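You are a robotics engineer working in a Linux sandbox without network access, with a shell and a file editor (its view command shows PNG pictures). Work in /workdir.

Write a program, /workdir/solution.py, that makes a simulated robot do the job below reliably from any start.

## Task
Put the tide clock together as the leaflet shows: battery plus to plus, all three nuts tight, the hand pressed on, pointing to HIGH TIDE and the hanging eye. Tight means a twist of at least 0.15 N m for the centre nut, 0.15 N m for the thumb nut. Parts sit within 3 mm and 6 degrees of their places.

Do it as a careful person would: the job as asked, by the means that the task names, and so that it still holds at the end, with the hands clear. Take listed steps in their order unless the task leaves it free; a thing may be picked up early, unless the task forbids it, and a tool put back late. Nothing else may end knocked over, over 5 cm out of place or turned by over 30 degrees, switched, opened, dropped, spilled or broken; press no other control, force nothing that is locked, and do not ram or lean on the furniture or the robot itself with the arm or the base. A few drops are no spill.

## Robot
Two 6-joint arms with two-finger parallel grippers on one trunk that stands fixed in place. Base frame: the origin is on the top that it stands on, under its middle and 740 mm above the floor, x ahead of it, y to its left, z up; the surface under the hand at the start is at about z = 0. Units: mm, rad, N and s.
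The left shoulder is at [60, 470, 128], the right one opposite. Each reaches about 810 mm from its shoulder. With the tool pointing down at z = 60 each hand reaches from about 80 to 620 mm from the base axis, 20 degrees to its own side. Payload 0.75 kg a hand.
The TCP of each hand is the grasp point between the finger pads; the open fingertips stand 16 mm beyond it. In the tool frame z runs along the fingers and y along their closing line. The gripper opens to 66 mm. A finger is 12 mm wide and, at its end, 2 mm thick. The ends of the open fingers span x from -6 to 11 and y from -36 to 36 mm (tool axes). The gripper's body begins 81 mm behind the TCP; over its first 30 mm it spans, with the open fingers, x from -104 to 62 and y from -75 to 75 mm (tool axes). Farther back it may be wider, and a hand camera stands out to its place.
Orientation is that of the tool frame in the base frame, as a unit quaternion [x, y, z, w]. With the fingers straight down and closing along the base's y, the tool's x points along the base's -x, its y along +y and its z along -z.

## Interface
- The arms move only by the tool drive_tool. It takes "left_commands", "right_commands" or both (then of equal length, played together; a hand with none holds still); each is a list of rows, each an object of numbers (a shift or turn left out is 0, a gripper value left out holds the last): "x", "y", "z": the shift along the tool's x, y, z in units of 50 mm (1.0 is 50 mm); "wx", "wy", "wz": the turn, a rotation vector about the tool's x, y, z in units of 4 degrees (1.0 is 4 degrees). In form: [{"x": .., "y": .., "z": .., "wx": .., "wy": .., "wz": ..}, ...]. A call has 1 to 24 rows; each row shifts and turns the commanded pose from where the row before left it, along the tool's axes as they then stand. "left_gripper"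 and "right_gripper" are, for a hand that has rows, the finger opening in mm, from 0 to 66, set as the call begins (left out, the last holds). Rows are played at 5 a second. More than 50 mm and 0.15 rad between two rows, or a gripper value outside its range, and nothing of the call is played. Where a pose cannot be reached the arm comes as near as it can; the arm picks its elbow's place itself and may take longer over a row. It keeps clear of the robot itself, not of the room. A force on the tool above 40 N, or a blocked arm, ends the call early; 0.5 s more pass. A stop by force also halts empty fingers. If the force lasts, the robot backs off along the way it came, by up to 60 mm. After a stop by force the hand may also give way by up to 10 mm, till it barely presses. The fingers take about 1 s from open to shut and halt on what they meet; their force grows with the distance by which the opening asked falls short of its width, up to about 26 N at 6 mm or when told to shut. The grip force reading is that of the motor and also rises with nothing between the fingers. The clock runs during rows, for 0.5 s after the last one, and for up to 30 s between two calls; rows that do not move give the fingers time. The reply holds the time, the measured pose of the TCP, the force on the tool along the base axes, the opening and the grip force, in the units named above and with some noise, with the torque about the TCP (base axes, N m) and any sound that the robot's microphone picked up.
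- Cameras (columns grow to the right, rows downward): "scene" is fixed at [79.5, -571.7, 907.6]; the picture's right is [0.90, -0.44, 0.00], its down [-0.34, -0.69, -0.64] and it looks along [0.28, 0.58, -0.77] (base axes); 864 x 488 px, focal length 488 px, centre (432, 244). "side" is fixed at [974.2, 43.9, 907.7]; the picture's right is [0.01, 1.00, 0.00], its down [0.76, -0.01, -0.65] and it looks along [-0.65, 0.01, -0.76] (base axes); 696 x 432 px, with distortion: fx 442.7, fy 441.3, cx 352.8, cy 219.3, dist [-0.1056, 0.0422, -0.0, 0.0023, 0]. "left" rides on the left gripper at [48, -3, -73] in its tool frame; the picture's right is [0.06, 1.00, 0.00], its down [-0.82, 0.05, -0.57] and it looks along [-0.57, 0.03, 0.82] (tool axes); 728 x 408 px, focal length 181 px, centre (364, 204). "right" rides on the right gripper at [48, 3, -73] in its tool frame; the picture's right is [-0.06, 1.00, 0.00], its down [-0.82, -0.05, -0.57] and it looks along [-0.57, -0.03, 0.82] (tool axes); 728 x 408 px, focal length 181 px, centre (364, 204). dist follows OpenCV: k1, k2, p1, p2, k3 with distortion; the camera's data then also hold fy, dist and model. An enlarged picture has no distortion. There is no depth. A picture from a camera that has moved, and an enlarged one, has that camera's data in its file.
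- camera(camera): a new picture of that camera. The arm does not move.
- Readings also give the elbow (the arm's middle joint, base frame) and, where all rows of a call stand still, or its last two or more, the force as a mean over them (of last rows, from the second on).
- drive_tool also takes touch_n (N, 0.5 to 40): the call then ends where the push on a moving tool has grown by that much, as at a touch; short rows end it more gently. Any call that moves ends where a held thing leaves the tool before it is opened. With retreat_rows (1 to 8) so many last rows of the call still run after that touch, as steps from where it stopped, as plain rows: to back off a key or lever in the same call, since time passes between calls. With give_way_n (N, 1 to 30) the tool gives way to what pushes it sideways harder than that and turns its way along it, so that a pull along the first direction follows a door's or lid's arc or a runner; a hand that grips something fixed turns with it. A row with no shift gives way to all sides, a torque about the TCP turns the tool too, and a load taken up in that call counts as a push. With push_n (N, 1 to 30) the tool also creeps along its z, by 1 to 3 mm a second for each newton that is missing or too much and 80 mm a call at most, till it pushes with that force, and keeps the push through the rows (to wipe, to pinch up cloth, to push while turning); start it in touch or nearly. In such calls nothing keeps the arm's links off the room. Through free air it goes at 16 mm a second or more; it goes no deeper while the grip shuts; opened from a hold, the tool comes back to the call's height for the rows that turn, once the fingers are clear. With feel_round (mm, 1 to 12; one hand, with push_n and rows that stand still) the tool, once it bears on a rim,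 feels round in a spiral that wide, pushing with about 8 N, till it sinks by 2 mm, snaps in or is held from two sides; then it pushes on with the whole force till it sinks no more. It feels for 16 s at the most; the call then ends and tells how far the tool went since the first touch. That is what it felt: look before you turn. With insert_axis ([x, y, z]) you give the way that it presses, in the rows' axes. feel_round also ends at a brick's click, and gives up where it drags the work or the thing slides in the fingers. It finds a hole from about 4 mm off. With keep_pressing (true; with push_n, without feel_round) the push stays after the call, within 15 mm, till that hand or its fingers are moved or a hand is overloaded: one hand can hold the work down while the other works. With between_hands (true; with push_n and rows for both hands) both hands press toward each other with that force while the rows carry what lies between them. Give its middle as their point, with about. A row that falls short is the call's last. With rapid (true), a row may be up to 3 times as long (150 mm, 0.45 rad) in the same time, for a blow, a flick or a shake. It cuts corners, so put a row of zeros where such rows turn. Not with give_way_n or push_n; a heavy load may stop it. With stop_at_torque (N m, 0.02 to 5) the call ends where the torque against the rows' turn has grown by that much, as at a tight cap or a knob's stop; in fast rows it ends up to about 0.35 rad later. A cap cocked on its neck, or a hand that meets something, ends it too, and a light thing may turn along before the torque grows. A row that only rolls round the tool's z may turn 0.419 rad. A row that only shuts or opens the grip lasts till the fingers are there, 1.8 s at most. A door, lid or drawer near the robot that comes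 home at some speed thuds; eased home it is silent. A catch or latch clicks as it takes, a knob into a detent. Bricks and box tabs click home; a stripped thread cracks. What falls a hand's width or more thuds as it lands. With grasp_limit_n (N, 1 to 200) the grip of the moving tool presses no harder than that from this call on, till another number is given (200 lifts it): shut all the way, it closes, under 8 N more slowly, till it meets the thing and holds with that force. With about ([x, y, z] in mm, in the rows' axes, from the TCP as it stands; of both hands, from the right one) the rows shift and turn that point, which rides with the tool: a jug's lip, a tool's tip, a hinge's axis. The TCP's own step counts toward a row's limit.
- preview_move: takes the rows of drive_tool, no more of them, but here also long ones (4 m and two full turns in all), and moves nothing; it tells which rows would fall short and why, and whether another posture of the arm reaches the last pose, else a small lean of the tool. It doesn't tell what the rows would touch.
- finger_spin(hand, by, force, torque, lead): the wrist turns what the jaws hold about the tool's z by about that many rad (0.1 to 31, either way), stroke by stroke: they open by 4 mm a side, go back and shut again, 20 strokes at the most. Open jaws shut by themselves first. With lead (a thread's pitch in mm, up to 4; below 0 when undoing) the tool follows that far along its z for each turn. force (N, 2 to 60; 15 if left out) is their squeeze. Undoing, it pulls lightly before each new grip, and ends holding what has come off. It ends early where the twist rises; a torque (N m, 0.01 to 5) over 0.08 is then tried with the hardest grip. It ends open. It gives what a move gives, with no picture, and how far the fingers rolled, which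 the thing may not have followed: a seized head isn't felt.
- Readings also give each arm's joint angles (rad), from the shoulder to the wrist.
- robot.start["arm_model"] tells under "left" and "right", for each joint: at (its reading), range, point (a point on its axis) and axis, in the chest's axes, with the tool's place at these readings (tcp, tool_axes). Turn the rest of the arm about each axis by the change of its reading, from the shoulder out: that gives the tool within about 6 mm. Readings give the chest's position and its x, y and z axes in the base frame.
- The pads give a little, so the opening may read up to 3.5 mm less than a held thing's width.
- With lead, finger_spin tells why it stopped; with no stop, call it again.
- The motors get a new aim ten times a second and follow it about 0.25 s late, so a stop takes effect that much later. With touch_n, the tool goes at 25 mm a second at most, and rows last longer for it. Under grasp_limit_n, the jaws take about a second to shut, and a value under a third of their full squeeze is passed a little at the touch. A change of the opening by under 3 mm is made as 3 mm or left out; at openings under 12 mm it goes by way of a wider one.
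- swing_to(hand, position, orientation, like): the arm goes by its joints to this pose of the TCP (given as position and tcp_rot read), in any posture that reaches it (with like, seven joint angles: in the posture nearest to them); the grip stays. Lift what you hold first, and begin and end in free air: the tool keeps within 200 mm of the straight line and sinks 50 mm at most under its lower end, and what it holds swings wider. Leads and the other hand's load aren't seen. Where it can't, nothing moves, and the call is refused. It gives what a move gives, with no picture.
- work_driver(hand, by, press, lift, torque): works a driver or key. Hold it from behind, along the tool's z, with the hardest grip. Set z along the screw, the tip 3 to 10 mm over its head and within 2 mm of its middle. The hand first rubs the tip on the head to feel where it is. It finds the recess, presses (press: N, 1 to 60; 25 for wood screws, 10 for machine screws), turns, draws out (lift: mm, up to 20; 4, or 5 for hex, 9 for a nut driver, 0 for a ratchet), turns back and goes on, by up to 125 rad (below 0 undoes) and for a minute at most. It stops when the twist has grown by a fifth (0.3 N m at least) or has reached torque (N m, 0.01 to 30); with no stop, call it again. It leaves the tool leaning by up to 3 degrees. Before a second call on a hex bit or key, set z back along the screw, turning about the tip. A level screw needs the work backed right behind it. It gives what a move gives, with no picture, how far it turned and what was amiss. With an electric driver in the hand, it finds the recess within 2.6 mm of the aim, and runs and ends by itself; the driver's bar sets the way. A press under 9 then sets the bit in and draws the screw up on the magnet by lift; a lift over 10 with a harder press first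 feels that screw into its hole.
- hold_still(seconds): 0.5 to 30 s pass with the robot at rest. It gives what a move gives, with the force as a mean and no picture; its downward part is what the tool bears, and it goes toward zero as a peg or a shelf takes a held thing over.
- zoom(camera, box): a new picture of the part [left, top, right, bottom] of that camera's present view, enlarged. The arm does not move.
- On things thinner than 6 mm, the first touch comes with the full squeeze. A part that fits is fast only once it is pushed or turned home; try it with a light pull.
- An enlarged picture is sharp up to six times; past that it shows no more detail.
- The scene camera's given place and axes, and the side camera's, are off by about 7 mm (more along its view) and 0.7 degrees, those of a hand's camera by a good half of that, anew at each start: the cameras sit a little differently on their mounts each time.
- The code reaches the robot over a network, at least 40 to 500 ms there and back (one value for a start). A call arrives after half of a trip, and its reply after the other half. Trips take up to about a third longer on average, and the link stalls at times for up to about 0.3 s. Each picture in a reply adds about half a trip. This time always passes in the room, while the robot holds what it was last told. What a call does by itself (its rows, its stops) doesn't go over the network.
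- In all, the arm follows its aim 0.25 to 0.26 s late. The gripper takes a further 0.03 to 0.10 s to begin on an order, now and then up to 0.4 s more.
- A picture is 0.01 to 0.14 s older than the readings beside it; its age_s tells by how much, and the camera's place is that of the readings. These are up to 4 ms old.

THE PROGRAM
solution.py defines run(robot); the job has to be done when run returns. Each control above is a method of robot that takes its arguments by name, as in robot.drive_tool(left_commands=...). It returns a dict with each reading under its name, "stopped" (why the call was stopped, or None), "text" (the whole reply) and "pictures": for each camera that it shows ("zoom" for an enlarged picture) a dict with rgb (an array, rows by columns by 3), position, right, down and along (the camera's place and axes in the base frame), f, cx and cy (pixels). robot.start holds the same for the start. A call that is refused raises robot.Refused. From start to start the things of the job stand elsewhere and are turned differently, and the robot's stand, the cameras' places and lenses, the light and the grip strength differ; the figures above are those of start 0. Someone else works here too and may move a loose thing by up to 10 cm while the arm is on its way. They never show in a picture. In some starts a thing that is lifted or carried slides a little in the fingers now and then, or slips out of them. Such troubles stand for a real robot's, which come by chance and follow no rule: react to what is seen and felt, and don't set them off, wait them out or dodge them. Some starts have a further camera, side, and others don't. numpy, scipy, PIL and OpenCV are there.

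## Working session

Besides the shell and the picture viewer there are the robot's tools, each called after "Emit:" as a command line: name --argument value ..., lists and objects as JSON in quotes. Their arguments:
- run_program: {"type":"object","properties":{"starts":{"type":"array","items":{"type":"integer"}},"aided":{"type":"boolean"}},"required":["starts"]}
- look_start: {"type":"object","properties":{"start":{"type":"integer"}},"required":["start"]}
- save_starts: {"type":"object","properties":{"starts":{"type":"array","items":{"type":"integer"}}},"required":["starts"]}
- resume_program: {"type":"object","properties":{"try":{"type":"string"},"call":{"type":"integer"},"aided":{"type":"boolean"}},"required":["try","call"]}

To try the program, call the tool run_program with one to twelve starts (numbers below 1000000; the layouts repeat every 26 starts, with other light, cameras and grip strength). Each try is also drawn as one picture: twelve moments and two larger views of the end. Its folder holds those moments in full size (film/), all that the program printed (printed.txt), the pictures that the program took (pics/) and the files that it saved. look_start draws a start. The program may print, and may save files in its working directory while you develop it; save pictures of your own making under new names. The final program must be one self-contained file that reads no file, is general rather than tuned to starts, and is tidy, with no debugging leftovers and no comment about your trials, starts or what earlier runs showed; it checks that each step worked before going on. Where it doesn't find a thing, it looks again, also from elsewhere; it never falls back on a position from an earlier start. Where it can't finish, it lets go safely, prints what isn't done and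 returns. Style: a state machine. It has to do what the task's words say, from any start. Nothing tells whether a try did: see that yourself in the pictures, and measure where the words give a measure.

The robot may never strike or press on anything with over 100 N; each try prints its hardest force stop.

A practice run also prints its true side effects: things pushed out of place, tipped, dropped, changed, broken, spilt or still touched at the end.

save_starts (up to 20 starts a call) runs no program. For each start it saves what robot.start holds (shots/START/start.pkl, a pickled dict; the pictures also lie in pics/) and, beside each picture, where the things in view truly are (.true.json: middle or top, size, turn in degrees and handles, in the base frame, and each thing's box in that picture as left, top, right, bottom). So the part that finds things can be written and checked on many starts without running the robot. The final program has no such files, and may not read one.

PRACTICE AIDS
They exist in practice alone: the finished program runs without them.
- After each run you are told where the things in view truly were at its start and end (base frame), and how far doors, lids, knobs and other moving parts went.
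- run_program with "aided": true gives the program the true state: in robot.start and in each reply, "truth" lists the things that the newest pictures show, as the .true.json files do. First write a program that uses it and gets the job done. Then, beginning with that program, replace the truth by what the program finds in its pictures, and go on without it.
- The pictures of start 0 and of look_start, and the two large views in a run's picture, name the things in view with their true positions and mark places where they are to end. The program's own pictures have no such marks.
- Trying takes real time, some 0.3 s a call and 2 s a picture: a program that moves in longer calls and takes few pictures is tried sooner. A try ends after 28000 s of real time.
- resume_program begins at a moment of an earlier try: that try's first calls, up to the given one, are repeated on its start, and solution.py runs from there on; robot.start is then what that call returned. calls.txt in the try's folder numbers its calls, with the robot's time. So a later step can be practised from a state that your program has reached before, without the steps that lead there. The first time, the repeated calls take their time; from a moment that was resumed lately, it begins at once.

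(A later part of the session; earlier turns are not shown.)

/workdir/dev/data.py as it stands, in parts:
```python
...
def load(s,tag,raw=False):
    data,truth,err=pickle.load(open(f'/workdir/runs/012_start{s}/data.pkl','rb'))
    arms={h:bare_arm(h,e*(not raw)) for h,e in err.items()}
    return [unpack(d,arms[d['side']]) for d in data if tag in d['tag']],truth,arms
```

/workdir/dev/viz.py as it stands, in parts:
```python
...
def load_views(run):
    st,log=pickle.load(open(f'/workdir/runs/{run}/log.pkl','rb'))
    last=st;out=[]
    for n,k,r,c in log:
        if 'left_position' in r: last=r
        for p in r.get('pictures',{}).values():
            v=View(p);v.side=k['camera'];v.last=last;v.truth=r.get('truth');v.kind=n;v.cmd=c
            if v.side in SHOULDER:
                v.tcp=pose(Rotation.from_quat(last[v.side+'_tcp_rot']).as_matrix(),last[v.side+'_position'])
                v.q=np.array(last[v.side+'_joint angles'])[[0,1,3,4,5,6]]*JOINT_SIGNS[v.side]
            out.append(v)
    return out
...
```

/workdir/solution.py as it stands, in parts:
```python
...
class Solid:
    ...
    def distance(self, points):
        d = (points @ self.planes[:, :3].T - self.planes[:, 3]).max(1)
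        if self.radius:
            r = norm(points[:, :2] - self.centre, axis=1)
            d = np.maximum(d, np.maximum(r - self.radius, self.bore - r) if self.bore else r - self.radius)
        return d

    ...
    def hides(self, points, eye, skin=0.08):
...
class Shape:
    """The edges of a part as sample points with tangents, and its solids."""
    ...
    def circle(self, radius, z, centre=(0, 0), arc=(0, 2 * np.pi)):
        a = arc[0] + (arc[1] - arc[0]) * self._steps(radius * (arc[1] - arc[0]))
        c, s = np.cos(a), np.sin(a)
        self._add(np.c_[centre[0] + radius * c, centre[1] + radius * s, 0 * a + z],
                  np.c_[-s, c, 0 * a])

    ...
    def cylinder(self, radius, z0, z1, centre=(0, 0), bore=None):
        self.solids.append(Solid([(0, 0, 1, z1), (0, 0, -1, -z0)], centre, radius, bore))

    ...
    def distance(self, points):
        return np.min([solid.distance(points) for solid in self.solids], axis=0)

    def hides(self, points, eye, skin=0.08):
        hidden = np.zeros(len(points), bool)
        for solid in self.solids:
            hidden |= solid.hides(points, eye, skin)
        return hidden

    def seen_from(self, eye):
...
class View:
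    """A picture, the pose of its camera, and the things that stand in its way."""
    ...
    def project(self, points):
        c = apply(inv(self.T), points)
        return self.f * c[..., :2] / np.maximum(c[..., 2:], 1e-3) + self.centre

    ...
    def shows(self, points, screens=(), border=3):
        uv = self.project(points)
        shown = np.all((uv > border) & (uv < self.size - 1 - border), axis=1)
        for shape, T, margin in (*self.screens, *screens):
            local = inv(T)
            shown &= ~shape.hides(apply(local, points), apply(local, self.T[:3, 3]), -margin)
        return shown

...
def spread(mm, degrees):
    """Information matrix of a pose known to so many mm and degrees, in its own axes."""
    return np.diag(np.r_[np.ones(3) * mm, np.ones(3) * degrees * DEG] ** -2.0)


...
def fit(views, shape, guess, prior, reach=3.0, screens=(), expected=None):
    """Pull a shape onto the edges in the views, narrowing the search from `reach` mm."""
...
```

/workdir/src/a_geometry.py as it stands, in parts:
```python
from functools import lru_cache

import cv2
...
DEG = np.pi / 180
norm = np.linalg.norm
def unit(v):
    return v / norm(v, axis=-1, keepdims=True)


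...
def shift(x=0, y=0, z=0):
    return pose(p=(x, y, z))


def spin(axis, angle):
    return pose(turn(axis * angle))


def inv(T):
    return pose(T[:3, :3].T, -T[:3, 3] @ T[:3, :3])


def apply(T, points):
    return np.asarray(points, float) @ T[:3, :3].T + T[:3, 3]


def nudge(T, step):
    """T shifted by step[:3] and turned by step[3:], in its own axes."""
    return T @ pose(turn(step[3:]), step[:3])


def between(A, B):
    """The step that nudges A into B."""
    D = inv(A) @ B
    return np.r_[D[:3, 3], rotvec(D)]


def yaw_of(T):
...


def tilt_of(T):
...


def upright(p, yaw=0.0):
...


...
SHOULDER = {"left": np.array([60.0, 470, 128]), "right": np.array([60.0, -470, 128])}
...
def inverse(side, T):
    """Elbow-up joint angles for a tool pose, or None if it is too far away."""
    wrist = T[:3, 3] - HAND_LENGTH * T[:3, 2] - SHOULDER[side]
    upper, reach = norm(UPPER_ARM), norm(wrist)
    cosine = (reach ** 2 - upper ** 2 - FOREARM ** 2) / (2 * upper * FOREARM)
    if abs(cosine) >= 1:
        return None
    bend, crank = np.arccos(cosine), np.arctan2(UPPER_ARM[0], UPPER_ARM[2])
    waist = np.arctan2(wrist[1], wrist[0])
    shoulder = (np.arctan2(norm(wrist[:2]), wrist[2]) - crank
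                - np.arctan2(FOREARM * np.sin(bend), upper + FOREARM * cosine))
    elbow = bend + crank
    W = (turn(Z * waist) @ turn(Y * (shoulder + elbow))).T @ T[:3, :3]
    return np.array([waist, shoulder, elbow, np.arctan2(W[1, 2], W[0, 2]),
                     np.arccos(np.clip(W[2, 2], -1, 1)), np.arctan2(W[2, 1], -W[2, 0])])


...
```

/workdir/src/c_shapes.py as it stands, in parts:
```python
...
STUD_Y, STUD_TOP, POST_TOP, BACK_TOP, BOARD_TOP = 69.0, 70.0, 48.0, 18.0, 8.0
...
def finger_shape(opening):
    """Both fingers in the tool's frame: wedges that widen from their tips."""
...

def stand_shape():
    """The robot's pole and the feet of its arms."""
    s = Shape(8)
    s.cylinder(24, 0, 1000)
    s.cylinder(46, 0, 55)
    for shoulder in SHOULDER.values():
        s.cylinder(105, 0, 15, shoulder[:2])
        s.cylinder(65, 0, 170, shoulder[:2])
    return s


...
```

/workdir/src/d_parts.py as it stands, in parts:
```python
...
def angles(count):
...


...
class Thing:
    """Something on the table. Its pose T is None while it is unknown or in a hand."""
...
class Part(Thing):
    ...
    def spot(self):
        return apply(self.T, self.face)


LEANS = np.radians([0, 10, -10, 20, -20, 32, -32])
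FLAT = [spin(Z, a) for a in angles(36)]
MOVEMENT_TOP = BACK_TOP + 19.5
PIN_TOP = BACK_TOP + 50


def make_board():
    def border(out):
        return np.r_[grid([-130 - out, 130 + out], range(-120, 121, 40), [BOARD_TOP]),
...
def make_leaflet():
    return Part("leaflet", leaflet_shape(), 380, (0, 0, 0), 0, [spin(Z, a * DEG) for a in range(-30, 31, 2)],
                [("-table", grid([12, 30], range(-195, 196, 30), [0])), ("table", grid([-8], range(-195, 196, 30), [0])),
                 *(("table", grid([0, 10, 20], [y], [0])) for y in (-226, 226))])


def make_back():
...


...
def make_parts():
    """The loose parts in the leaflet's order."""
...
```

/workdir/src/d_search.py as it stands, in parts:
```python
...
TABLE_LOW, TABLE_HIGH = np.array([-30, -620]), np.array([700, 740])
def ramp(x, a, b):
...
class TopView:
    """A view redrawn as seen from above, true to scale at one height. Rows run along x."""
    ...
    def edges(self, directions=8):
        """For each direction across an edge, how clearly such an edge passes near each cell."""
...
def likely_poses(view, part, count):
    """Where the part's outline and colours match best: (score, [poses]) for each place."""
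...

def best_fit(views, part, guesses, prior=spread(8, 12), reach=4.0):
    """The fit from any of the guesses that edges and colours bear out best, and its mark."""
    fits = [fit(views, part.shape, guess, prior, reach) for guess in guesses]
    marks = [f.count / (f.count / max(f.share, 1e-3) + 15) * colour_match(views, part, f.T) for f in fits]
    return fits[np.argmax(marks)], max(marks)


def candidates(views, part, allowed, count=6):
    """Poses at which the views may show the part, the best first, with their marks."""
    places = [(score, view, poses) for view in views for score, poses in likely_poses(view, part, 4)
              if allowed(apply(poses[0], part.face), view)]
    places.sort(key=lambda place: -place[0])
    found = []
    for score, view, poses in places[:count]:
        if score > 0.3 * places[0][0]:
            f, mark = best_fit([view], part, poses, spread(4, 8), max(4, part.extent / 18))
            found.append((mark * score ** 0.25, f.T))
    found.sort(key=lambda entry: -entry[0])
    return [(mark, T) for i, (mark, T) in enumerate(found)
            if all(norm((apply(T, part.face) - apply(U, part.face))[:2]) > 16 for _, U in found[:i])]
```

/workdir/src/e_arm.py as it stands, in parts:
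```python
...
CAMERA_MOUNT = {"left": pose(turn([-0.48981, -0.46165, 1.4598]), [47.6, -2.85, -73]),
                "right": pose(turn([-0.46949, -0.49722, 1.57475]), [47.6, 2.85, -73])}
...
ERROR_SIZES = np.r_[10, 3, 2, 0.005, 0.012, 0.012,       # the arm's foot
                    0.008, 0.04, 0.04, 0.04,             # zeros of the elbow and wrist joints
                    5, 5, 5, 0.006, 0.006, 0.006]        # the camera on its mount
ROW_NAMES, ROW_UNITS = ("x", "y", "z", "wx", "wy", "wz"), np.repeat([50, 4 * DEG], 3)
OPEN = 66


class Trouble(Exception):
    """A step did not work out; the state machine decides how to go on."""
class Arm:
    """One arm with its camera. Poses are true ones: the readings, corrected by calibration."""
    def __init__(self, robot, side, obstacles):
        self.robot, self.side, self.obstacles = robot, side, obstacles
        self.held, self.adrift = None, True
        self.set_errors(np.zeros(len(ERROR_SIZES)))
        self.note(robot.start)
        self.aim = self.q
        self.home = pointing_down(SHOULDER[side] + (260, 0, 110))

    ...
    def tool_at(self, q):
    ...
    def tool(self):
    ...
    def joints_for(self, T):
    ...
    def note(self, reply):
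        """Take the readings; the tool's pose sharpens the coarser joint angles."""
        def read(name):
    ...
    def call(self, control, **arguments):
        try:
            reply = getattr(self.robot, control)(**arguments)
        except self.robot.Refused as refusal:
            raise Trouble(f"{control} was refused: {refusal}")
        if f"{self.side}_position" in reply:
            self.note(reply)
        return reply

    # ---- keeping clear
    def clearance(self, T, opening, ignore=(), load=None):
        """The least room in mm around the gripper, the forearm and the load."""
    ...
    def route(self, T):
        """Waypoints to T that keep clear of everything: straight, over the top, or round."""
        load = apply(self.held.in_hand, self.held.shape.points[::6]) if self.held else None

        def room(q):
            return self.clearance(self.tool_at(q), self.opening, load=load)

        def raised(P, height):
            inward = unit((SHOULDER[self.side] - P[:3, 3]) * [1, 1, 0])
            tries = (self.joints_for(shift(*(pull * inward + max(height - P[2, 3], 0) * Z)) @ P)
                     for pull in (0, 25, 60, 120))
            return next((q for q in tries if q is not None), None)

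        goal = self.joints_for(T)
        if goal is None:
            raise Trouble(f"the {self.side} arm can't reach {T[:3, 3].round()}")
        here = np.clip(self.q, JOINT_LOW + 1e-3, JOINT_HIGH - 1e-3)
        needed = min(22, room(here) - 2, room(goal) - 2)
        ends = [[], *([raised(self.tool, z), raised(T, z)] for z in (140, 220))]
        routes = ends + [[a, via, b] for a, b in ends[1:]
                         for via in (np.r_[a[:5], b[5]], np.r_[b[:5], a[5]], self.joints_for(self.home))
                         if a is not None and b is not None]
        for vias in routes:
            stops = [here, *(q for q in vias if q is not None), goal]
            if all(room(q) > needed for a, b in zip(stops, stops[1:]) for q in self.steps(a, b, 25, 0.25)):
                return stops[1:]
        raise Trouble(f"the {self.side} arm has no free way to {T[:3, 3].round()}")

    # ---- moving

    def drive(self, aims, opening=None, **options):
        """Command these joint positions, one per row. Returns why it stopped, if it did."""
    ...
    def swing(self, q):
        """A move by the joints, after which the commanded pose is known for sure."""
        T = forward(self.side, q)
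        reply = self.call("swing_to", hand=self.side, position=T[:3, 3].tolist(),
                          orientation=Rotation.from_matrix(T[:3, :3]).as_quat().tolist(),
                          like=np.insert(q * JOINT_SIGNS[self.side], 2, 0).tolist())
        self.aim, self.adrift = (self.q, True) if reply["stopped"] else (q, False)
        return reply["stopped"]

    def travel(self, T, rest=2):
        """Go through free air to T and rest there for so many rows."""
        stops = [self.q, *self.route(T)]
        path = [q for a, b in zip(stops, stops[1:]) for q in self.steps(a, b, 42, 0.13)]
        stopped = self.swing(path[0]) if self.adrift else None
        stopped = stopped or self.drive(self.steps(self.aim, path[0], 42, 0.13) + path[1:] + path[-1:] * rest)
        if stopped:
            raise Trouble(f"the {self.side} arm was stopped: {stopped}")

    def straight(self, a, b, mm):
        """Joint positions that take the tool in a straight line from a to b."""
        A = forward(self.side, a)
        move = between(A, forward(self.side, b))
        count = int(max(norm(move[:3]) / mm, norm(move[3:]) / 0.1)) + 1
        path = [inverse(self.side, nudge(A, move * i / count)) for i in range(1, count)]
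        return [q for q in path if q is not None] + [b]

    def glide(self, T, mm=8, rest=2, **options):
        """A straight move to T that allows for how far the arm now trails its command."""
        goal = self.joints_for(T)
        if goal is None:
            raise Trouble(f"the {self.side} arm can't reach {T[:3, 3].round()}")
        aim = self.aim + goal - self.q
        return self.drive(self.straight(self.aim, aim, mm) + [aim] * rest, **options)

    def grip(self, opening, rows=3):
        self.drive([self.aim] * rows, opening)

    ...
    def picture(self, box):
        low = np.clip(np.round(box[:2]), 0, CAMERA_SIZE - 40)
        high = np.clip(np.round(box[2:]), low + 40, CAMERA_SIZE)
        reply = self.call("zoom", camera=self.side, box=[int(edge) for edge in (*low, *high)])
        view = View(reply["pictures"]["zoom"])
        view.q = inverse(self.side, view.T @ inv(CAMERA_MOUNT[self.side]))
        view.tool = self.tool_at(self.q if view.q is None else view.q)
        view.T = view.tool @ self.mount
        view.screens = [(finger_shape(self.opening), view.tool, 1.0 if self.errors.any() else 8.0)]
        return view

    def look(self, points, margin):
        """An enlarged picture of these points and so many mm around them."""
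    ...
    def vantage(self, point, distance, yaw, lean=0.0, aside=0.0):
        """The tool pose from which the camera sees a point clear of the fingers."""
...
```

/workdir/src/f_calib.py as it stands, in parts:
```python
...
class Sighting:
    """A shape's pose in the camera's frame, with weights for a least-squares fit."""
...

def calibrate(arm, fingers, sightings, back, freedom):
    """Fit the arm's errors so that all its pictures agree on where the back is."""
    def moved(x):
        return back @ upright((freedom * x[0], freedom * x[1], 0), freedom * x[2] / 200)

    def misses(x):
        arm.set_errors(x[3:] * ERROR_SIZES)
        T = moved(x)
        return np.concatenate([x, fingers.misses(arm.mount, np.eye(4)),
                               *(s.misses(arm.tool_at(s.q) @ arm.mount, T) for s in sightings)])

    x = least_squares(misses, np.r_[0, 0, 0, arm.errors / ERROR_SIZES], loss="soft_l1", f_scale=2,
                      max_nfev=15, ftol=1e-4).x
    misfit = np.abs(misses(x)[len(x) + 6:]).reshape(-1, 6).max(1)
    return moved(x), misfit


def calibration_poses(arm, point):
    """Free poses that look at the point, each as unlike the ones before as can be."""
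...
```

```bash
cd /workdir; python3 - <<'E'
p='src/d_parts.py';s=open(p).read()
s=s.replace("for y in (-226, 226)","for y in (-236, 236)")
open(p,'w').write(s)

p='src/e_arm.py';s=open(p).read()
s=s.replace('''        self.held, self.adrift = None, True
''','''        self.other, self.held, self.adrift, self.parked = None, None, True, False
''')
s=s.replace('''            self.note(reply)
        return reply
''','''            for arm in (self, self.other):
                arm.note(reply)
                if reply["stopped"]:
                    arm.aim, arm.adrift = arm.q, True
        return reply
''')
s=s.replace('''        if goal is None:
            raise Trouble(f"the {self.side} arm can't reach {T[:3, 3].round()}")
        here =''','''        if goal is None:
            return None
        here =''')
s=s.replace('''        raise Trouble(f"the {self.side} arm has no free way to {T[:3, 3].round()}")

    # ---- moving''','''        return None

    # ---- moving''')
s=s.replace('''        self.aim, self.adrift = (self.q, True) if reply["stopped"] else (q, False)
''','''        if not reply["stopped"]:
            self.aim, self.adrift = q, False
''')
a=s.index('    def travel(');b=s.index('    def straight(')
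s=s[:a]+'''    def travel(self, T, rest=2):
        """Go through free air to T and rest there for so many rows; the other arm makes room."""
        if T is not self.home:
            self.other.park()
        route, self.parked = self.route(T), False
        if route is None:
            raise Trouble(f"the {self.side} arm has no free way to {T[:3, 3].round()}")
        path = [q for a, b in zip([self.q, *route], route) for q in self.steps(a, b, 42, 0.13)]
        stopped = self.swing(path[0]) if self.adrift else None
        stopped = stopped or self.drive(self.steps(self.aim, path[0], 42, 0.13) + path[1:] + path[-1:] * rest)
        if stopped:
            raise Trouble(f"the {self.side} arm was stopped: {stopped}")

    def park(self):
        if not self.parked or self.tool[2, 3] < self.home[2, 3] - 60:
            self.travel(self.home, rest=0)
            self.parked = True

'''+s[b:]
a=s.index('    def glide(');b=s.index('    def grip(')
s=s[:a]+'''    def reach(self, T):
        q = self.joints_for(T)
        if q is None:
            raise Trouble(f"the {self.side} arm can't reach {T[:3, 3].round()}")
        return q

    def rise(self, height, rest=0):
        """Draw straight back, the way the fingers came."""
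        top = self.reach(above(self.tool, height))
        return self.drive(self.straight(self.aim, top, 12) + [top] * rest)

    def descend(self, T, trail, beyond=0.0):
        """Come down onto T from above, with the command ahead by what the joints trail."""
        top, goal = (self.reach(above(T, height)) + trail for height in (RUN_UP, -beyond))
        run_in = self.straight(self.aim, top, 15) + [top + WIGGLE, top + WIGGLE, top + WIGGLE / 2, top]
        return self.drive(run_in + self.straight(top, goal, 4) + [goal] * 2)

    def lower(self, T, tolerance, tries=4):
        """Bring the tool to T. The joints stick, so a miss is mended by coming down anew."""
        goal = self.reach(T)
        trail = self.reach(above(T, SAG)) - goal
        for i in range(tries):
            if self.descend(T, trail):
                raise Trouble(f"the {self.side} hand ran into something")
            if np.all(np.abs(between(T, self.tool)[:3]) < tolerance):
                break
            trail = trail + np.clip(goal - self.q, -0.03, 0.03) / (1 + i / 2)
        return trail

'''+s[b:]
s=s.replace('''OPEN = 66

''','''OPEN, RUN_UP, SAG = 66, 26, 4
WIGGLE = np.array([0.02, 0, 0, 0.02, 0, 0.02])


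def above(T, height):
    """A tool pose raised within the plane of its fingers."""
    return shift(*height * unit(Z - T[2, 1] * T[:3, 1])) @ T

''')
s=s.replace('''view.screens = [(finger_shape(self.opening), view.tool, 1.0 if self.errors.any() else 8.0)]
        return view''','''view.arm, view.fingers = self, finger_shape(self.opening)
        return self.place(view)

    def place(self, view):
        """Give a picture its camera's pose, by the present calibration."""
        view.tool = self.tool_at(view.q)
        view.T = view.tool @ self.mount
        view.screens = [(view.fingers, view.tool, 1.0 if self.errors.any() else 8.0)]
        return view''')
s=s.replace('''        view.q = inverse(self.side, view.T @ inv(CAMERA_MOUNT[self.side]))
        view.tool = self.tool_at(self.q if view.q is None else view.q)
        view.T = view.tool @ self.mount
''','''        q = inverse(self.side, view.T @ inv(CAMERA_MOUNT[self.side]))
        view.q = self.q if q is None else q
''')
open(p,'w').write(s)

p='src/d_search.py';s=open(p).read()
s=s.replace("def candidates(views, part, allowed, count=6):","def candidates(views, part, count=6):")
s=s.replace(''' in likely_poses(view, part, 4)
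              if allowed(apply(poses[0], part.face), view)]''',' in likely_poses(view, part, 4)]')
open(p,'w').write(s)
E
cat > src/g_bench.py <<'E'


# --------------------------------------------------------------- the bench

SURVEY_SPOTS = {"right": [(x, -220, 0) for x in (510, 320, 130)],
                "left": [(x, 420, 0) for x in (130, 320, 510)] + [(x, 120, 0) for x in (510, 320, 130)]}


class Bench:
    """The arms, the things on the table, and the ways of finding out where they are."""

    def __init__(self, robot):
        self.stand = Thing("stand", stand_shape(), 2000, np.eye(4))
        self.dial_stand = Thing("dial's stand", dial_stand_shape(), 55)
        self.leaflet, self.back = make_leaflet(), make_back()
        self.boards, self.parts = [make_board(), make_board()], make_parts()
        self.things = [self.stand, self.dial_stand, self.leaflet, self.back, *self.boards, *self.parts]
        self.arms = left, right = [Arm(robot, side, self.things) for side in ("left", "right")]
        left.other, right.other = right, left
        self.views = []

    def screen(self, views, target):
        """Mark in the views what the other known things cover."""
        open_to_view = (target, self.dial_stand, *self.boards)
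        covers = [(t.shape, t.T, 1.5) for t in self.things if t.T is not None and t not in open_to_view]
        for view in views:
            view.screens = view.screens[:1] + covers
            held = view.arm.held
            if held and held is not target:
                view.screens.append((held.shape, view.tool @ held.in_hand, 1.5))
        return views

    def peer(self, target, spot, radius, distance, aside=0.0):
        """Take a camera to where it has a clear view of the spot, and look."""
        arms = sorted(self.arms, key=lambda arm: norm(spot - SHOULDER[arm.side]))
        for lean, farther, arm, turned in product((0, 0.25, 0.5), (1, 1.35, 1.8), arms,
                                                  (0, 0.6, -0.6, 1.2, -1.2, 2, -2)):
            way = spot - SHOULDER[arm.side]
            T = arm.vantage(spot, distance * farther, np.arctan2(way[1], way[0]) + turned, lean, aside)
            eye = apply(T, arm.mount[:3, 3])
            if (arm.clearance(T, OPEN) > 25 and not self.stand.shape.hides(spot[None], eye, -10)[0]
                    and arm.route(T)):
                arm.travel(T, rest=4)
                return self.screen([arm.look(spot, radius)], target)[0]
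        raise Trouble(f"no camera can get a view of {spot.round()}")

    def survey(self):
        """Picture the whole table from high up."""
        self.views = []
        for arm in self.arms[::-1]:
            high = shift(z=90) @ arm.home
            arm.travel(high, rest=0)
            for spot in SURVEY_SPOTS[arm.side]:
                for lean, yaw in product((0, 0.2, 0.4, 0.6), (0, np.pi, 0.5, -0.5, 1, -1)):
                    T = arm.vantage(np.array(spot), 400, yaw, lean)
                    if arm.clearance(T, OPEN) > 25 and arm.joints_for(T)[4] < 2:
                        arm.travel(T, rest=3)
                        self.views.append(arm.picture(np.array([182, 0, 546, 204])))
                        break
            arm.travel(high, rest=0)

    def find(self, thing, least=0.3):
        """Place a thing by the survey alone."""
        found = candidates(self.screen(self.views, thing), thing)
        thing.T = found[0][1] if found and found[0][0] > least else None

    def find_fixture(self, thing, least):
        self.find(thing, least)
        if thing.T is None:
            raise Trouble(f"the {thing.name} isn't to be seen")
        thing.T = upright(thing.T[:3, 3] * [1, 1, 0], yaw_of(thing.T))

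    def chart(self):
        """Place all things that aren't mounted yet by the survey, the big ones first."""
        loose = sorted((part for part in self.parts if not part.mounted), key=lambda part: -part.extent)
        for part in loose:
            part.T = None
        for view in self.views:
            view.arm.place(view)
        self.find_fixture(self.leaflet, 0.5)
        for board, (_, T) in zip(self.boards, candidates(self.views, self.boards[0], 10)):
            board.T = upright(T[:3, 3] * [1, 1, 0], yaw_of(T))
        for part in loose:
            self.find(part)

    def calibrate(self, arm, freedom):
        """Look at the fingers, then at the back from all sides, and fit the arm's errors."""
        rng = np.random.default_rng(0)
        back, fingers, sightings = self.back, None, []
        for _, T in zip(range(16), calibration_poses(arm, back.spot)):
            if len(sightings) == 9:
                break
            if not arm.route(T):
                continue
            arm.travel(T, rest=4)
            fingers = fingers or sight_fingers(arm, rng)
            view = arm.look(back.spot, 100 if sightings else 130)
            sighting = sight_back(view, back, rng)
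            if fingers and sighting:
                sightings.append(sighting)
                back.T, misfits = fit_errors(arm, fingers, sightings, back.T, freedom)
        if len(sightings) < 5:
            raise Trouble(f"the {arm.side} arm could not be calibrated")

    def inspect(self, part, guess):
        """Look closely, from two sides, where a part is thought to be. Its pose, if it is there."""
        spot = apply(guess, part.face)
        views = [self.peer(part, spot, part.extent + 14, 150 + part.extent, aside) for aside in (-0.28, 0.28)]
        guesses = [guess] + [T for view in views for _, poses in likely_poses(view, part, 1) for T in poses]
        found, _ = best_fit(views, part, guesses)
        found, mark = best_fit(views, part, jittered(found.T, 2, 6))
        each = min(best_fit([view], part, [found.T], spread(0.5, 1), 1)[1] for view in views)
        return part.at_rest(found.T) if mark > 0.5 and each > 0.4 else None

    def leads(self, part):
        """Where to look for a part: where it was, around there, all over the table."""
        if part.T is not None:
            spot = part.spot
            yield part.T
            for aside in (-0.1, 0.1):
                yield from (T for _, T in candidates([self.peer(part, spot, 120 + part.extent, 330, aside)], part)[:1])
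        self.survey()
        self.chart()
        yield from (T for _, T in candidates(self.screen(self.views, part), part, 10)[:3])

    def locate(self, part):
        for guess in self.leads(part):
            T = self.inspect(part, guess)
            if T is not None:
                part.T = T
                return
        part.T = None
        raise Trouble(f"the {part.name} isn't to be seen")

    def glance(self, arm, thing, prior, reach=3.0):
        """Fit a thing anew from where the arm now stands."""
        views = self.screen([arm.look(thing.spot, thing.extent + 4)], thing)
        return fit(views, thing.shape, thing.T, prior, reach)

    def watch_load(self, arm):
        """See how the held part sits between the fingers."""
        part = arm.held
        expected = arm.tool @ part.in_hand
        view = arm.look(apply(expected, part.shape.points), 8)
        expected = view.tool @ part.in_hand
        fits = [fit([view], part.shape, T, spread(3, 4), 3, expected=expected) for T in jittered(expected, 1.5, 3)]
        found = max(fits, key=lambda f: f.count)
        if found.share > 0.4:
            part.in_hand = inv(view.tool) @ found.T
        return found.share > 0.4

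    def seat_poses(self, part):
        return [self.back.T @ seat for seat in part.seats]

    def free_spots(self, radius):
        """Level places where the survey saw nothing and nothing is known to be."""
        tops = [TopView(view, 4, 2, TABLE_LOW, TABLE_HIGH) for view in self.screen(self.views, None)]
        points = tops[0].points
        nearest = np.argmin([norm(points - view.T[:3, 3], axis=2) + 1e4 * ~top.shown
                             for view, top in zip(self.views, tops)], axis=0)
        plain = np.choose(nearest, [top.shown & (np.max(top.edges(), axis=0) < 0.6) for top in tops])
        room = 2 * cv2.distanceTransform(np.pad(plain, 1).astype(np.uint8), cv2.DIST_L2, 5)[1:-1, 1:-1]
        spots = points[::8, ::8][room[::8, ::8] > radius] * [1, 1, 0]
        for board in self.boards:
            if board.T is not None:
                spots[board.shape.distance(apply(inv(board.T), spots)) < 0, 2] = BOARD_TOP
        return spots
E
python3 - <<'E'
p='/workdir/src/a_geometry.py';s=open(p).read()
s=s.replace("from functools import lru_cache\n","from enum import Enum, auto\nfrom functools import lru_cache\nfrom itertools import product\n")
open(p,'w').write(s)
p='/workdir/src/c_shapes.py';s=open(p).read()
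s=s.replace('''def stand_shape():''','''def dial_stand_shape():
    s = Shape(8)
    s.cylinder(20, -20, 0)
    return s


def stand_shape():''')
open(p,'w').write(s)
p='/workdir/src/d_search.py';s=open(p).read()
s=s.replace('''def best_fit(''','''def jittered(T, mm, degrees, count=6):
    """T and some poses around it, for a fit to start from."""
    steps = np.random.default_rng(0).normal(size=(count, 6)) * np.repeat([mm, degrees * DEG], 3)
    return [T] + [nudge(T, step) for step in steps]


def best_fit(''')
open(p,'w').write(s)
p='/workdir/src/d_parts.py';s=open(p).read()
s=s.replace('''        return apply(self.T, self.face)
''','''        return apply(self.T, self.face)

    def at_rest(self, T):
        """A fitted pose cleared of its noise: the roll of a lying cylinder, a slight tilt."""
        flat = self.attitudes[0]
        if abs(flat[2, 2]) < 0.5:
            T = max((T @ spin(Z, a) for a in angles(180)), key=lambda U: (U @ inv(flat))[2, 2])
        if tilt_of(T @ inv(flat)) > 5 * DEG:
            return T
        return upright(apply(T, self.face), yaw_of(T @ inv(flat))) @ flat @ shift(*-self.face)
''')
open(p,'w').write(s)
p='/workdir/src/f_calib.py';s=open(p).read()
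s=s.replace('''def calibrate(arm,''','''def sight_fingers(arm, rng):
    view = arm.look(apply(arm.tool, [(3, -40, 8), (3, 40, 8)]), 14)
    view.screens = []
    fits = [fit([view], view.fingers, view.tool @ shift(*rng.normal(size=3) * 4), spread(8, 0.4), 5)
            for _ in range(20)]
    found = max(fits, key=lambda f: f.count)
    return Sighting(view, found) if found.share > 0.85 else None


def sight_back(view, back, rng):
    guesses = [back.T] + [T for _, poses in likely_poses(view, back, 1) for T in poses[:3]]
    for mm, degrees in ((0, 0), (3, 2), (8, 4)):
        starts = [nudge(T, rng.normal(size=6) * np.repeat([mm, degrees * DEG], 3)) for T in guesses * (1 + mm // 2)]
        found = max((fit([view], back.shape, T, spread(15, 4), 6) for T in starts), key=lambda f: f.count)
        found = max((fit([view], back.shape, T, spread(50, 20)) for T in jittered(found.T, 1.5, 1, 3)),
                    key=lambda f: f.count)
        if found.share > 0.78 and found.count > 200:
            return Sighting(view, found)
    return None


def fit_errors(arm,''')
open(p,'w').write(s)
E
cat > src/h_job.py <<'E'


# ---------------------------------------------------------------- planning

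class Plan:
    """Who takes a part and how, and the pose in which it is to be put."""

    def __init__(self, cost, arm, grasp, opening, place):
        self.cost, self.arm, self.grasp, self.opening, self.place = cost, arm, grasp, opening, place


def strain(arm, T, opening, ignore=()):
    """How awkward a tool pose is: infinite where it is out of reach or collides."""
    q, top = arm.joints_for(T), arm.joints_for(above(T, 55))
    if q is None or top is None:
        return np.inf
    room = min(arm.clearance(T, opening, ignore), arm.clearance(above(T, 25), opening, ignore))
    if room < 0.3:
        return np.inf
    return (3 * ramp(q[2], 1.0, 0.4) + 2 * ramp(q[4], 0.5, 0.1) + abs(q[3]) + 0.1 * abs(q[5])
            + ramp(abs(q[5]), 2.4, 3) + 1.5 * ramp(room, 2.5, 0))


def plans(arms, part, T, places, ignore=()):
    """Ways to take a part from pose T to one of the places, the easiest first."""
    found = []
    for lean in sorted({grasp.lean for grasp in part.grasps}):
        if found and min(plan.cost for plan in found) < 5 * lean:
            break
        for arm, grasp in product(arms, (grasp for grasp in part.grasps if grasp.lean == lean)):
            for gap in (16, 9):
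                opening = min(grasp.width + gap, OPEN)
                cost = strain(arm, T @ grasp.T, opening, ignore) + (gap < 16) + 5 * lean
                if cost < np.inf:
                    break
            else:
                continue
            costs = [strain(arm, place @ grasp.T, grasp.width + 8, [part]) for place in places]
            if min(costs) < np.inf:
                found.append(Plan(cost + min(costs), arm, grasp, opening, places[np.argmin(costs)]))
    return sorted(found, key=lambda plan: plan.cost)


# ------------------------------------------------------- the state machine

class State(Enum):
    SURVEY = auto()
    CALIBRATE = auto()
    CHOOSE = auto()
    LOCATE = auto()
    PICK = auto()
    RELAY = auto()
    CARRY = auto()
    INSERT = auto()
    FASTEN = auto()
    CHECK = auto()
    RECOVER = auto()
    FINISH = auto()
    END = auto()


class Job:
    """Each state is a method that does one step, checks it, and names the next state."""

    def __init__(self, robot):
        self.bench, self.state = Bench(robot), State.SURVEY
        self.part = self.plan = None

    def step(self):
        try:
            self.state = getattr(self, self.state.name.lower())()
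        except Trouble as trouble:
            print(f"{self.state.name}: {trouble}")
            self.state = State.RECOVER

    def survey(self):
        bench = self.bench
        bench.survey()
        bench.find_fixture(bench.leaflet, 0.5)
        bench.find_fixture(bench.back, 0.25)
        return State.CALIBRATE

    def calibrate(self):
        bench = self.bench
        bench.leaflet.T = bench.leaflet.T @ shift(-40)
        for arm, freedom in zip(bench.arms, (30, 0.001)):
            bench.calibrate(arm, freedom)
        bench.chart()
        return State.CHOOSE

    def choose(self):
        self.part = next((part for part in self.bench.parts if not part.mounted), None)
        return State.LOCATE if self.part else State.FINISH

    def locate(self):
        bench, part = self.bench, self.part
        bench.locate(part)
        direct = plans(bench.arms, part, part.T, bench.seat_poses(part))
        if not direct:
            raise Trouble("no plan")
        self.plan = direct[0]
        part.seat = inv(bench.back.T) @ self.plan.place
        return State.PICK

    def pick(self):
        bench, part, arm, grasp = self.bench, self.part, self.plan.arm, self.plan.grasp
        arm.travel(above(part.T @ grasp.T, 55), rest=4)
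        seen = bench.glance(arm, part, spread(1.5, 0.5))
        if seen.share < 0.45:
            return State.LOCATE
        part.T = part.at_rest(seen.T)
        arm.grip(self.plan.opening)
        arm.lower(part.T @ grasp.T, (1.2, 1.5, 1.5))
        arm.grip(0, rows=5)
        if abs(arm.opening - grasp.width + 1) > 3:
            raise Trouble(f"the fingers missed the {part.name}")
        part.in_hand, part.T, arm.held = inv(arm.tool) @ part.T, None, part
        arm.rise(65, rest=3)
        if not bench.watch_load(arm):
            raise Trouble(f"the {part.name} isn't in the fingers")
        return State.CARRY

    def carry(self):
        bench, part, arm = self.bench, self.part, self.plan.arm
        arm.travel(above(bench.back.T @ part.seat @ inv(part.in_hand), part.entry + 45), rest=4)
        bench.watch_load(arm)
        bench.glance(arm, bench.back, spread((3, 3, 0.5), (0.1, 0.1, 3)))
        return State.INSERT

    def insert(self):
        return State.END

    def recover(self):
        return State.END


def run(robot):
    job = Job(robot)
    while job.state is not State.END:
        job.step()
E
cat > dev/harness.py <<'E'


# ======================= dev harness =======================
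import pickle as _pk,os as _os,time as _time,json as _json,sys as _sys,traceback as _tb,io as _io
np.set_printoptions(precision=2,suppress=True,linewidth=220);cv2.setNumThreads(1)
_out=None;_H={}
def log(*a): print(f"[{_H['r'].n} {_H['r'].t:.0f}]",*a,file=_out)
D6=np.array([1,1,1,1/DEG,1/DEG,1/DEG])
def P(T): return None if T is None else np.r_[T[:3,3],yaw_of(T)/DEG,tilt_of(T)/DEG]
class _R:
    def __init__(s,r): s.r=r;s.start=r.start;s.Refused=r.Refused;s.n=0;s.t=0;s.truth=[];s.last=r.start
    def __getattr__(s,n):
        def f(**k):
            s.n+=1;r=getattr(s.r,n)(**k);s.t=r.get('t',s.t)
            if r.get('truth'): s.truth=r['truth']
            if 'left_position' in r: s.last=r
            ex={a:b for a,b in r.items() if not a.startswith(('left_','right_','chest')) and a not in('t','text','pictures','truth') and b}
            if ex and n!='zoom': log('   <',n,ex)
            return r
        return f
def truth(name): return [(t['centre'],t.get('yaw'),t.get('size')) for t in _H['r'].truth if name in t['name'] and 'board' not in t['name']]
def _overlay(view,items):
    im=view.rgb[...,::-1].copy()
    for k,(shape,T) in enumerate(items):
        Q,_=shape.seen_from(apply(inv(T),view.T[:3,3]));Q=apply(T,Q)
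        for u in view.project(Q[view.shows(Q)]): cv2.circle(im,(int(u[0]*16),int(u[1]*16)),9,[(0,255,0),(255,0,255)][k%2],-1,cv2.LINE_AA,4)
    return im
def snap(tag,views,items):
    _os.makedirs('o',exist_ok=True)
    for v in views: cv2.imwrite(f"o/{v.n:04d}_{tag.replace(' ','')}.jpg",_overlay(v,items),[1,92])
class _Pk(_pk.Pickler):
    def persistent_id(s,o):
        if isinstance(o,_R): return ('robot',)
        if isinstance(o,type) and globals().get(o.__name__) is o and o.__module__==Job.__module__: return ('class',o.__name__)
        if isinstance(o,State): return ('state',o.name)
        if isinstance(o,View): return ('view',{k:v for k,v in o.__dict__.items() if k not in('rgb','smooth')})
class _Up(_pk.Unpickler):
    def persistent_load(s,i):
        if i[0]=='robot': return _H.get('r')
        if i[0]=='class': return globals()[i[1]]
        if i[0]=='state': return State[i[1]]
        v=View.__new__(View);v.__dict__=i[1];v.rgb=cv2.imread(v.file)[...,::-1].copy();v.smooth=cv2.GaussianBlur(v.rgb.astype(np.float32),(0,0),.8);return v
def dump(o,path):
    _os.makedirs(_os.path.dirname(path),exist_ok=True)
    with open(path,'wb') as f: _Pk(f).dump(o)
def undump(path): return _Up(open(path,'rb')).load()
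def hook(owner,name,after=None,before=None):
    old=getattr(owner,name) if owner else globals()[name]
    def new(*a,**k):
        if before: before(*a,**k)
        r=old(*a,**k)
        if after: after(r,*a,**k)
        return r
    setattr(owner,name,new) if owner else globals().__setitem__(name,new)
def _pic(v,arm,box):
    v.n=_H['r'].n;_os.makedirs('v',exist_ok=True);v.file=_os.path.abspath(f'v/{v.n:04d}.png');cv2.imwrite(v.file,v.rgb[...,::-1]);_H['views']=_H.get('views',[])[-1:]+[v]
def refresh(job):
    b=job.bench
    for old,new in zip([b.back,b.leaflet,*b.boards,*b.parts],[make_back(),make_leaflet(),make_board(),make_board(),*make_parts()]):
        keep={k:old.__dict__[k] for k in('T','in_hand','mounted','seat') if k in old.__dict__};old.__class__=new.__class__;old.__dict__={**old.__dict__,**new.__dict__,**keep}
    fresh=Job(_H['r'])
    for a,f in((job,fresh),(b,fresh.bench),*zip(b.arms,fresh.bench.arms)):
        for k,v in f.__dict__.items(): a.__dict__.setdefault(k,v)
RESUME=None;STOP=lambda job:False;EXPERIMENT=None
def run(robot):
    global _out
    _out=open('out.txt','w',1);r=_H['r']=_R(robot);hook(Arm,'picture',_pic);hooks()
    if RESUME:
        job=undump(RESUME);r.n=int(_os.path.basename(RESUME).split('_')[0]);refresh(job)
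        for a in job.bench.arms: q=a.q;a.note(robot.start);log('resume dq',(a.q-q)*1e3)
    else: job=Job(r)
    _H['job']=job
    try:
        if EXPERIMENT: EXPERIMENT(job)
        while job.state is not State.END:
            name=job.part.name.replace(' ','') if job.part else ''
            log('=====',job.state.name,name,f'cpu {_time.process_time():.0f}');dump(job,f'ck/{r.n}_{job.state.name}_{name}.pkl')
            if STOP(job): break
            job.step()
    except Exception:
        log(_tb.format_exc());print(_tb.format_exc()[-600:])
    print('calls',r.n,'t',round(r.t),job.state.name,job.part and job.part.name)
E
cat > dev/hooks.py <<'E'
def hooks():
    hook(None,'fit_errors',lambda r,arm,f,S,*a: len(S)>=9 and log('calib',arm.side,P(r[0]),r[1],arm.errors/ERROR_SIZES))
    hook(None,'candidates',lambda r,v,p,*a: log('cand',p.name,[(round(float(m),2),apply(T,p.face).round().tolist()) for m,T in r[:3]]))
    def insp(T,b,p,g):
        V=_H['views'];log('inspect',p.name,P(T),'marks',np.array(_H['marks'][-3:]),truth(p.name));snap('insp'+p.name,V,[(p.shape,g if T is None else T)]);dump((V,p.name,g,T),f"d/{V[0].n}_insp.pkl")
    hook(None,'best_fit',lambda r,*a:_H.__setitem__('marks',_H.get('marks',[])[-5:]+[r[1]]))
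    hook(Bench,'inspect',insp)
    def gl(f,b,arm,t,*a): V=_H['views'][-1:];log('glance',t.name,round(f.share,2),f.count,between(t.T,f.T)*D6);snap('gl'+t.name,V,[(t.shape,f.T)]);dump((V,t.name,t.T,f.T),f"d/{V[0].n}_gl.pkl")
    hook(Bench,'glance',gl)
    def wl(ok,b,arm):
        V=_H['views'][-1:];p=arm.held;log('load',p.name,ok,'change',between(_H['ih'],p.in_hand)*D6,'vs plan',between(np.eye(4),p.in_hand@_H['job'].plan.grasp.T)*D6,'w',arm.opening);snap('load'+p.name,V,[(p.shape,V[0].tool@p.in_hand)]);dump((V,p.name,_H['ih'],p.in_hand),f"d/{V[0].n}_load.pkl")
    hook(Bench,'watch_load',wl,lambda b,arm:_H.__setitem__('ih',arm.held.in_hand))
    hook(Arm,'descend',lambda r,a,T,*x,**k: log('descend',a.side,between(T,a.tool)*D6,'F',a.force,r))
    hook(None,'plans',lambda r,arms,p,*a,**k: log('plans',p.name,len(r),r and (round(r[0].cost,2),r[0].arm.side,round(r[0].grasp.lean/DEG),r[0].opening)))
    hook(Arm,'grip',lambda r,a,o,*x,**k: log('grip',o,a.opening))
E
cat > mk.sh <<'E'
#!/bin/bash
# mk.sh [python lines appended]
cd /workdir; cat src/*.py dev/harness.py dev/hooks.py > solution.py; for a in "$@"; do if [ -f "$a" ]; then cat "$a"; else echo "$a"; fi >> solution.py; done; python3 -c "exec(open('solution.py').read()); make_parts()"
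E
chmod +x mk.sh; ./mk.sh
```

```text
(no output)
```

Emit:
run_program --starts '[0,2]' --aided true

```text
start 0: the program ran to its end; ended at 248 s after 90 calls; force stops 0; side effects: none; picture: runs/013_start0/film.png
truly, at the start (base frame, mm): tide clock back middle [344.0, 102.0, 35.0], turned -88.0 degrees; clock movement middle [254.0, 509.0, 30.0], turned -166.0 degrees; tide dial middle [385.0, 340.0, 26.0], turned -90.0 degrees; porthole rim middle [360.0, -149.0, 27.0], turned -180.0 degrees; battery middle [348.0, 264.0, 15.0], turned 18.0 degrees; centre nut middle [357.0, -56.0, 14.0], turned 81.0 degrees; clock hand middle [527.0, 487.0, 6.0], turned -89.0 degrees; thumb nut middle [182.0, -159.0, 7.0], turned -150.0 degrees; thumb nut middle [198.0, -306.0, 15.0], turned 95.0 degrees; movement board middle [335.0, 360.0, 10.0], turned -90.0 degrees; porthole board middle [323.0, -188.0, 4.0], turned -93.0 degrees; tide clock leaflet middle [593.0, 115.0, 133.0], turned -86.0 degrees; toy piano key C5 middle [832.0, -399.0, 119.0], slid to -0.0 (shut 0.0, open 8.0)
truly, at the end (base frame, mm): tide clock back middle [344.0, 102.0, 35.0], turned -88.0 degrees; clock movement middle [254.0, 509.0, 30.0], turned -166.0 degrees; tide dial middle [385.0, 340.0, 26.0], turned -90.0 degrees; porthole rim middle [360.0, -149.0, 27.0], turned -180.0 degrees; battery middle [308.0, 100.0, 35.0], turned -89.0 degrees; centre nut middle [357.0, -56.0, 14.0], turned 81.0 degrees; clock hand middle [527.0, 487.0, 6.0], turned -89.0 degrees; thumb nut middle [182.0, -159.0, 7.0], turned -150.0 degrees; thumb nut middle [198.0, -306.0, 15.0], turned 95.0 degrees; movement board middle [335.0, 360.0, 10.0], turned -90.0 degrees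; tide clock leaflet middle [593.0, 115.0, 133.0], turned -86.0 degrees; porthole board middle [323.0, -188.0, 4.0], turned -93.0 degrees
truly, parts that move: toy piano key C5 slides from 0 (shut) to 8 (open) mm: -0 at the start, -0 to -0 on the way, -0 at the end
CARRY: the left arm was stopped: stopped in row 22 (left hand): the held thing left the tool; the commanded pose is now the measured one
calls 90 t 248 END battery

start 2: the program ran to its end; ended at 274 s after 96 calls; force stops 0; side effects: none; picture: runs/013_start2/film.png
truly, at the start (base frame, mm): tide clock back middle [305.0, 100.0, 35.0], turned -90.0 degrees; clock movement middle [279.0, 454.0, 33.0], turned 38.0 degrees; tide dial middle [394.0, 346.0, 26.0], turned -91.0 degrees; porthole rim middle [300.0, -214.0, 27.0], turned -12.0 degrees; battery middle [320.0, 263.0, 15.0], turned 41.0 degrees; centre nut middle [300.0, -39.0, 14.0], turned -64.0 degrees; clock hand middle [459.0, 414.0, 14.0], turned -63.0 degrees; thumb nut middle [532.0, -161.0, 7.0], turned -109.0 degrees; thumb nut middle [476.0, -155.0, 9.0], turned -35.0 degrees; porthole board middle [335.0, -160.0, 4.0], turned -90.0 degrees; movement board middle [344.0, 367.0, 10.0], turned -91.0 degrees; tide clock leaflet middle [600.0, 100.0, 133.0], turned -90.0 degrees
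truly, at the end (base frame, mm): tide clock back middle [305.0, 100.0, 35.0], turned -90.0 degrees; clock movement middle [279.0, 454.0, 33.0], turned 38.0 degrees; tide dial middle [394.0, 347.0, 26.0], turned -90.0 degrees; porthole rim middle [300.0, -214.0, 27.0], turned -12.0 degrees; battery middle [415.0, 289.0, 15.0], turned 169.0 degrees; centre nut middle [300.0, -39.0, 14.0], turned -64.0 degrees; clock hand middle [459.0, 414.0, 14.0], turned -63.0 degrees; thumb nut middle [532.0, -161.0, 7.0], turned -109.0 degrees; thumb nut middle [476.0, -155.0, 9.0], turned -35.0 degrees; movement board middle [344.0, 367.0, 10.0], turned -91.0 degrees; tide clock leaflet middle [600.0, 100.0, 133.0], turned -90.0 degrees; porthole board middle [335.0, -160.0, 4.0], turned -90.0 degrees
LOCATE: no plan
calls 96 t 273 END battery
```

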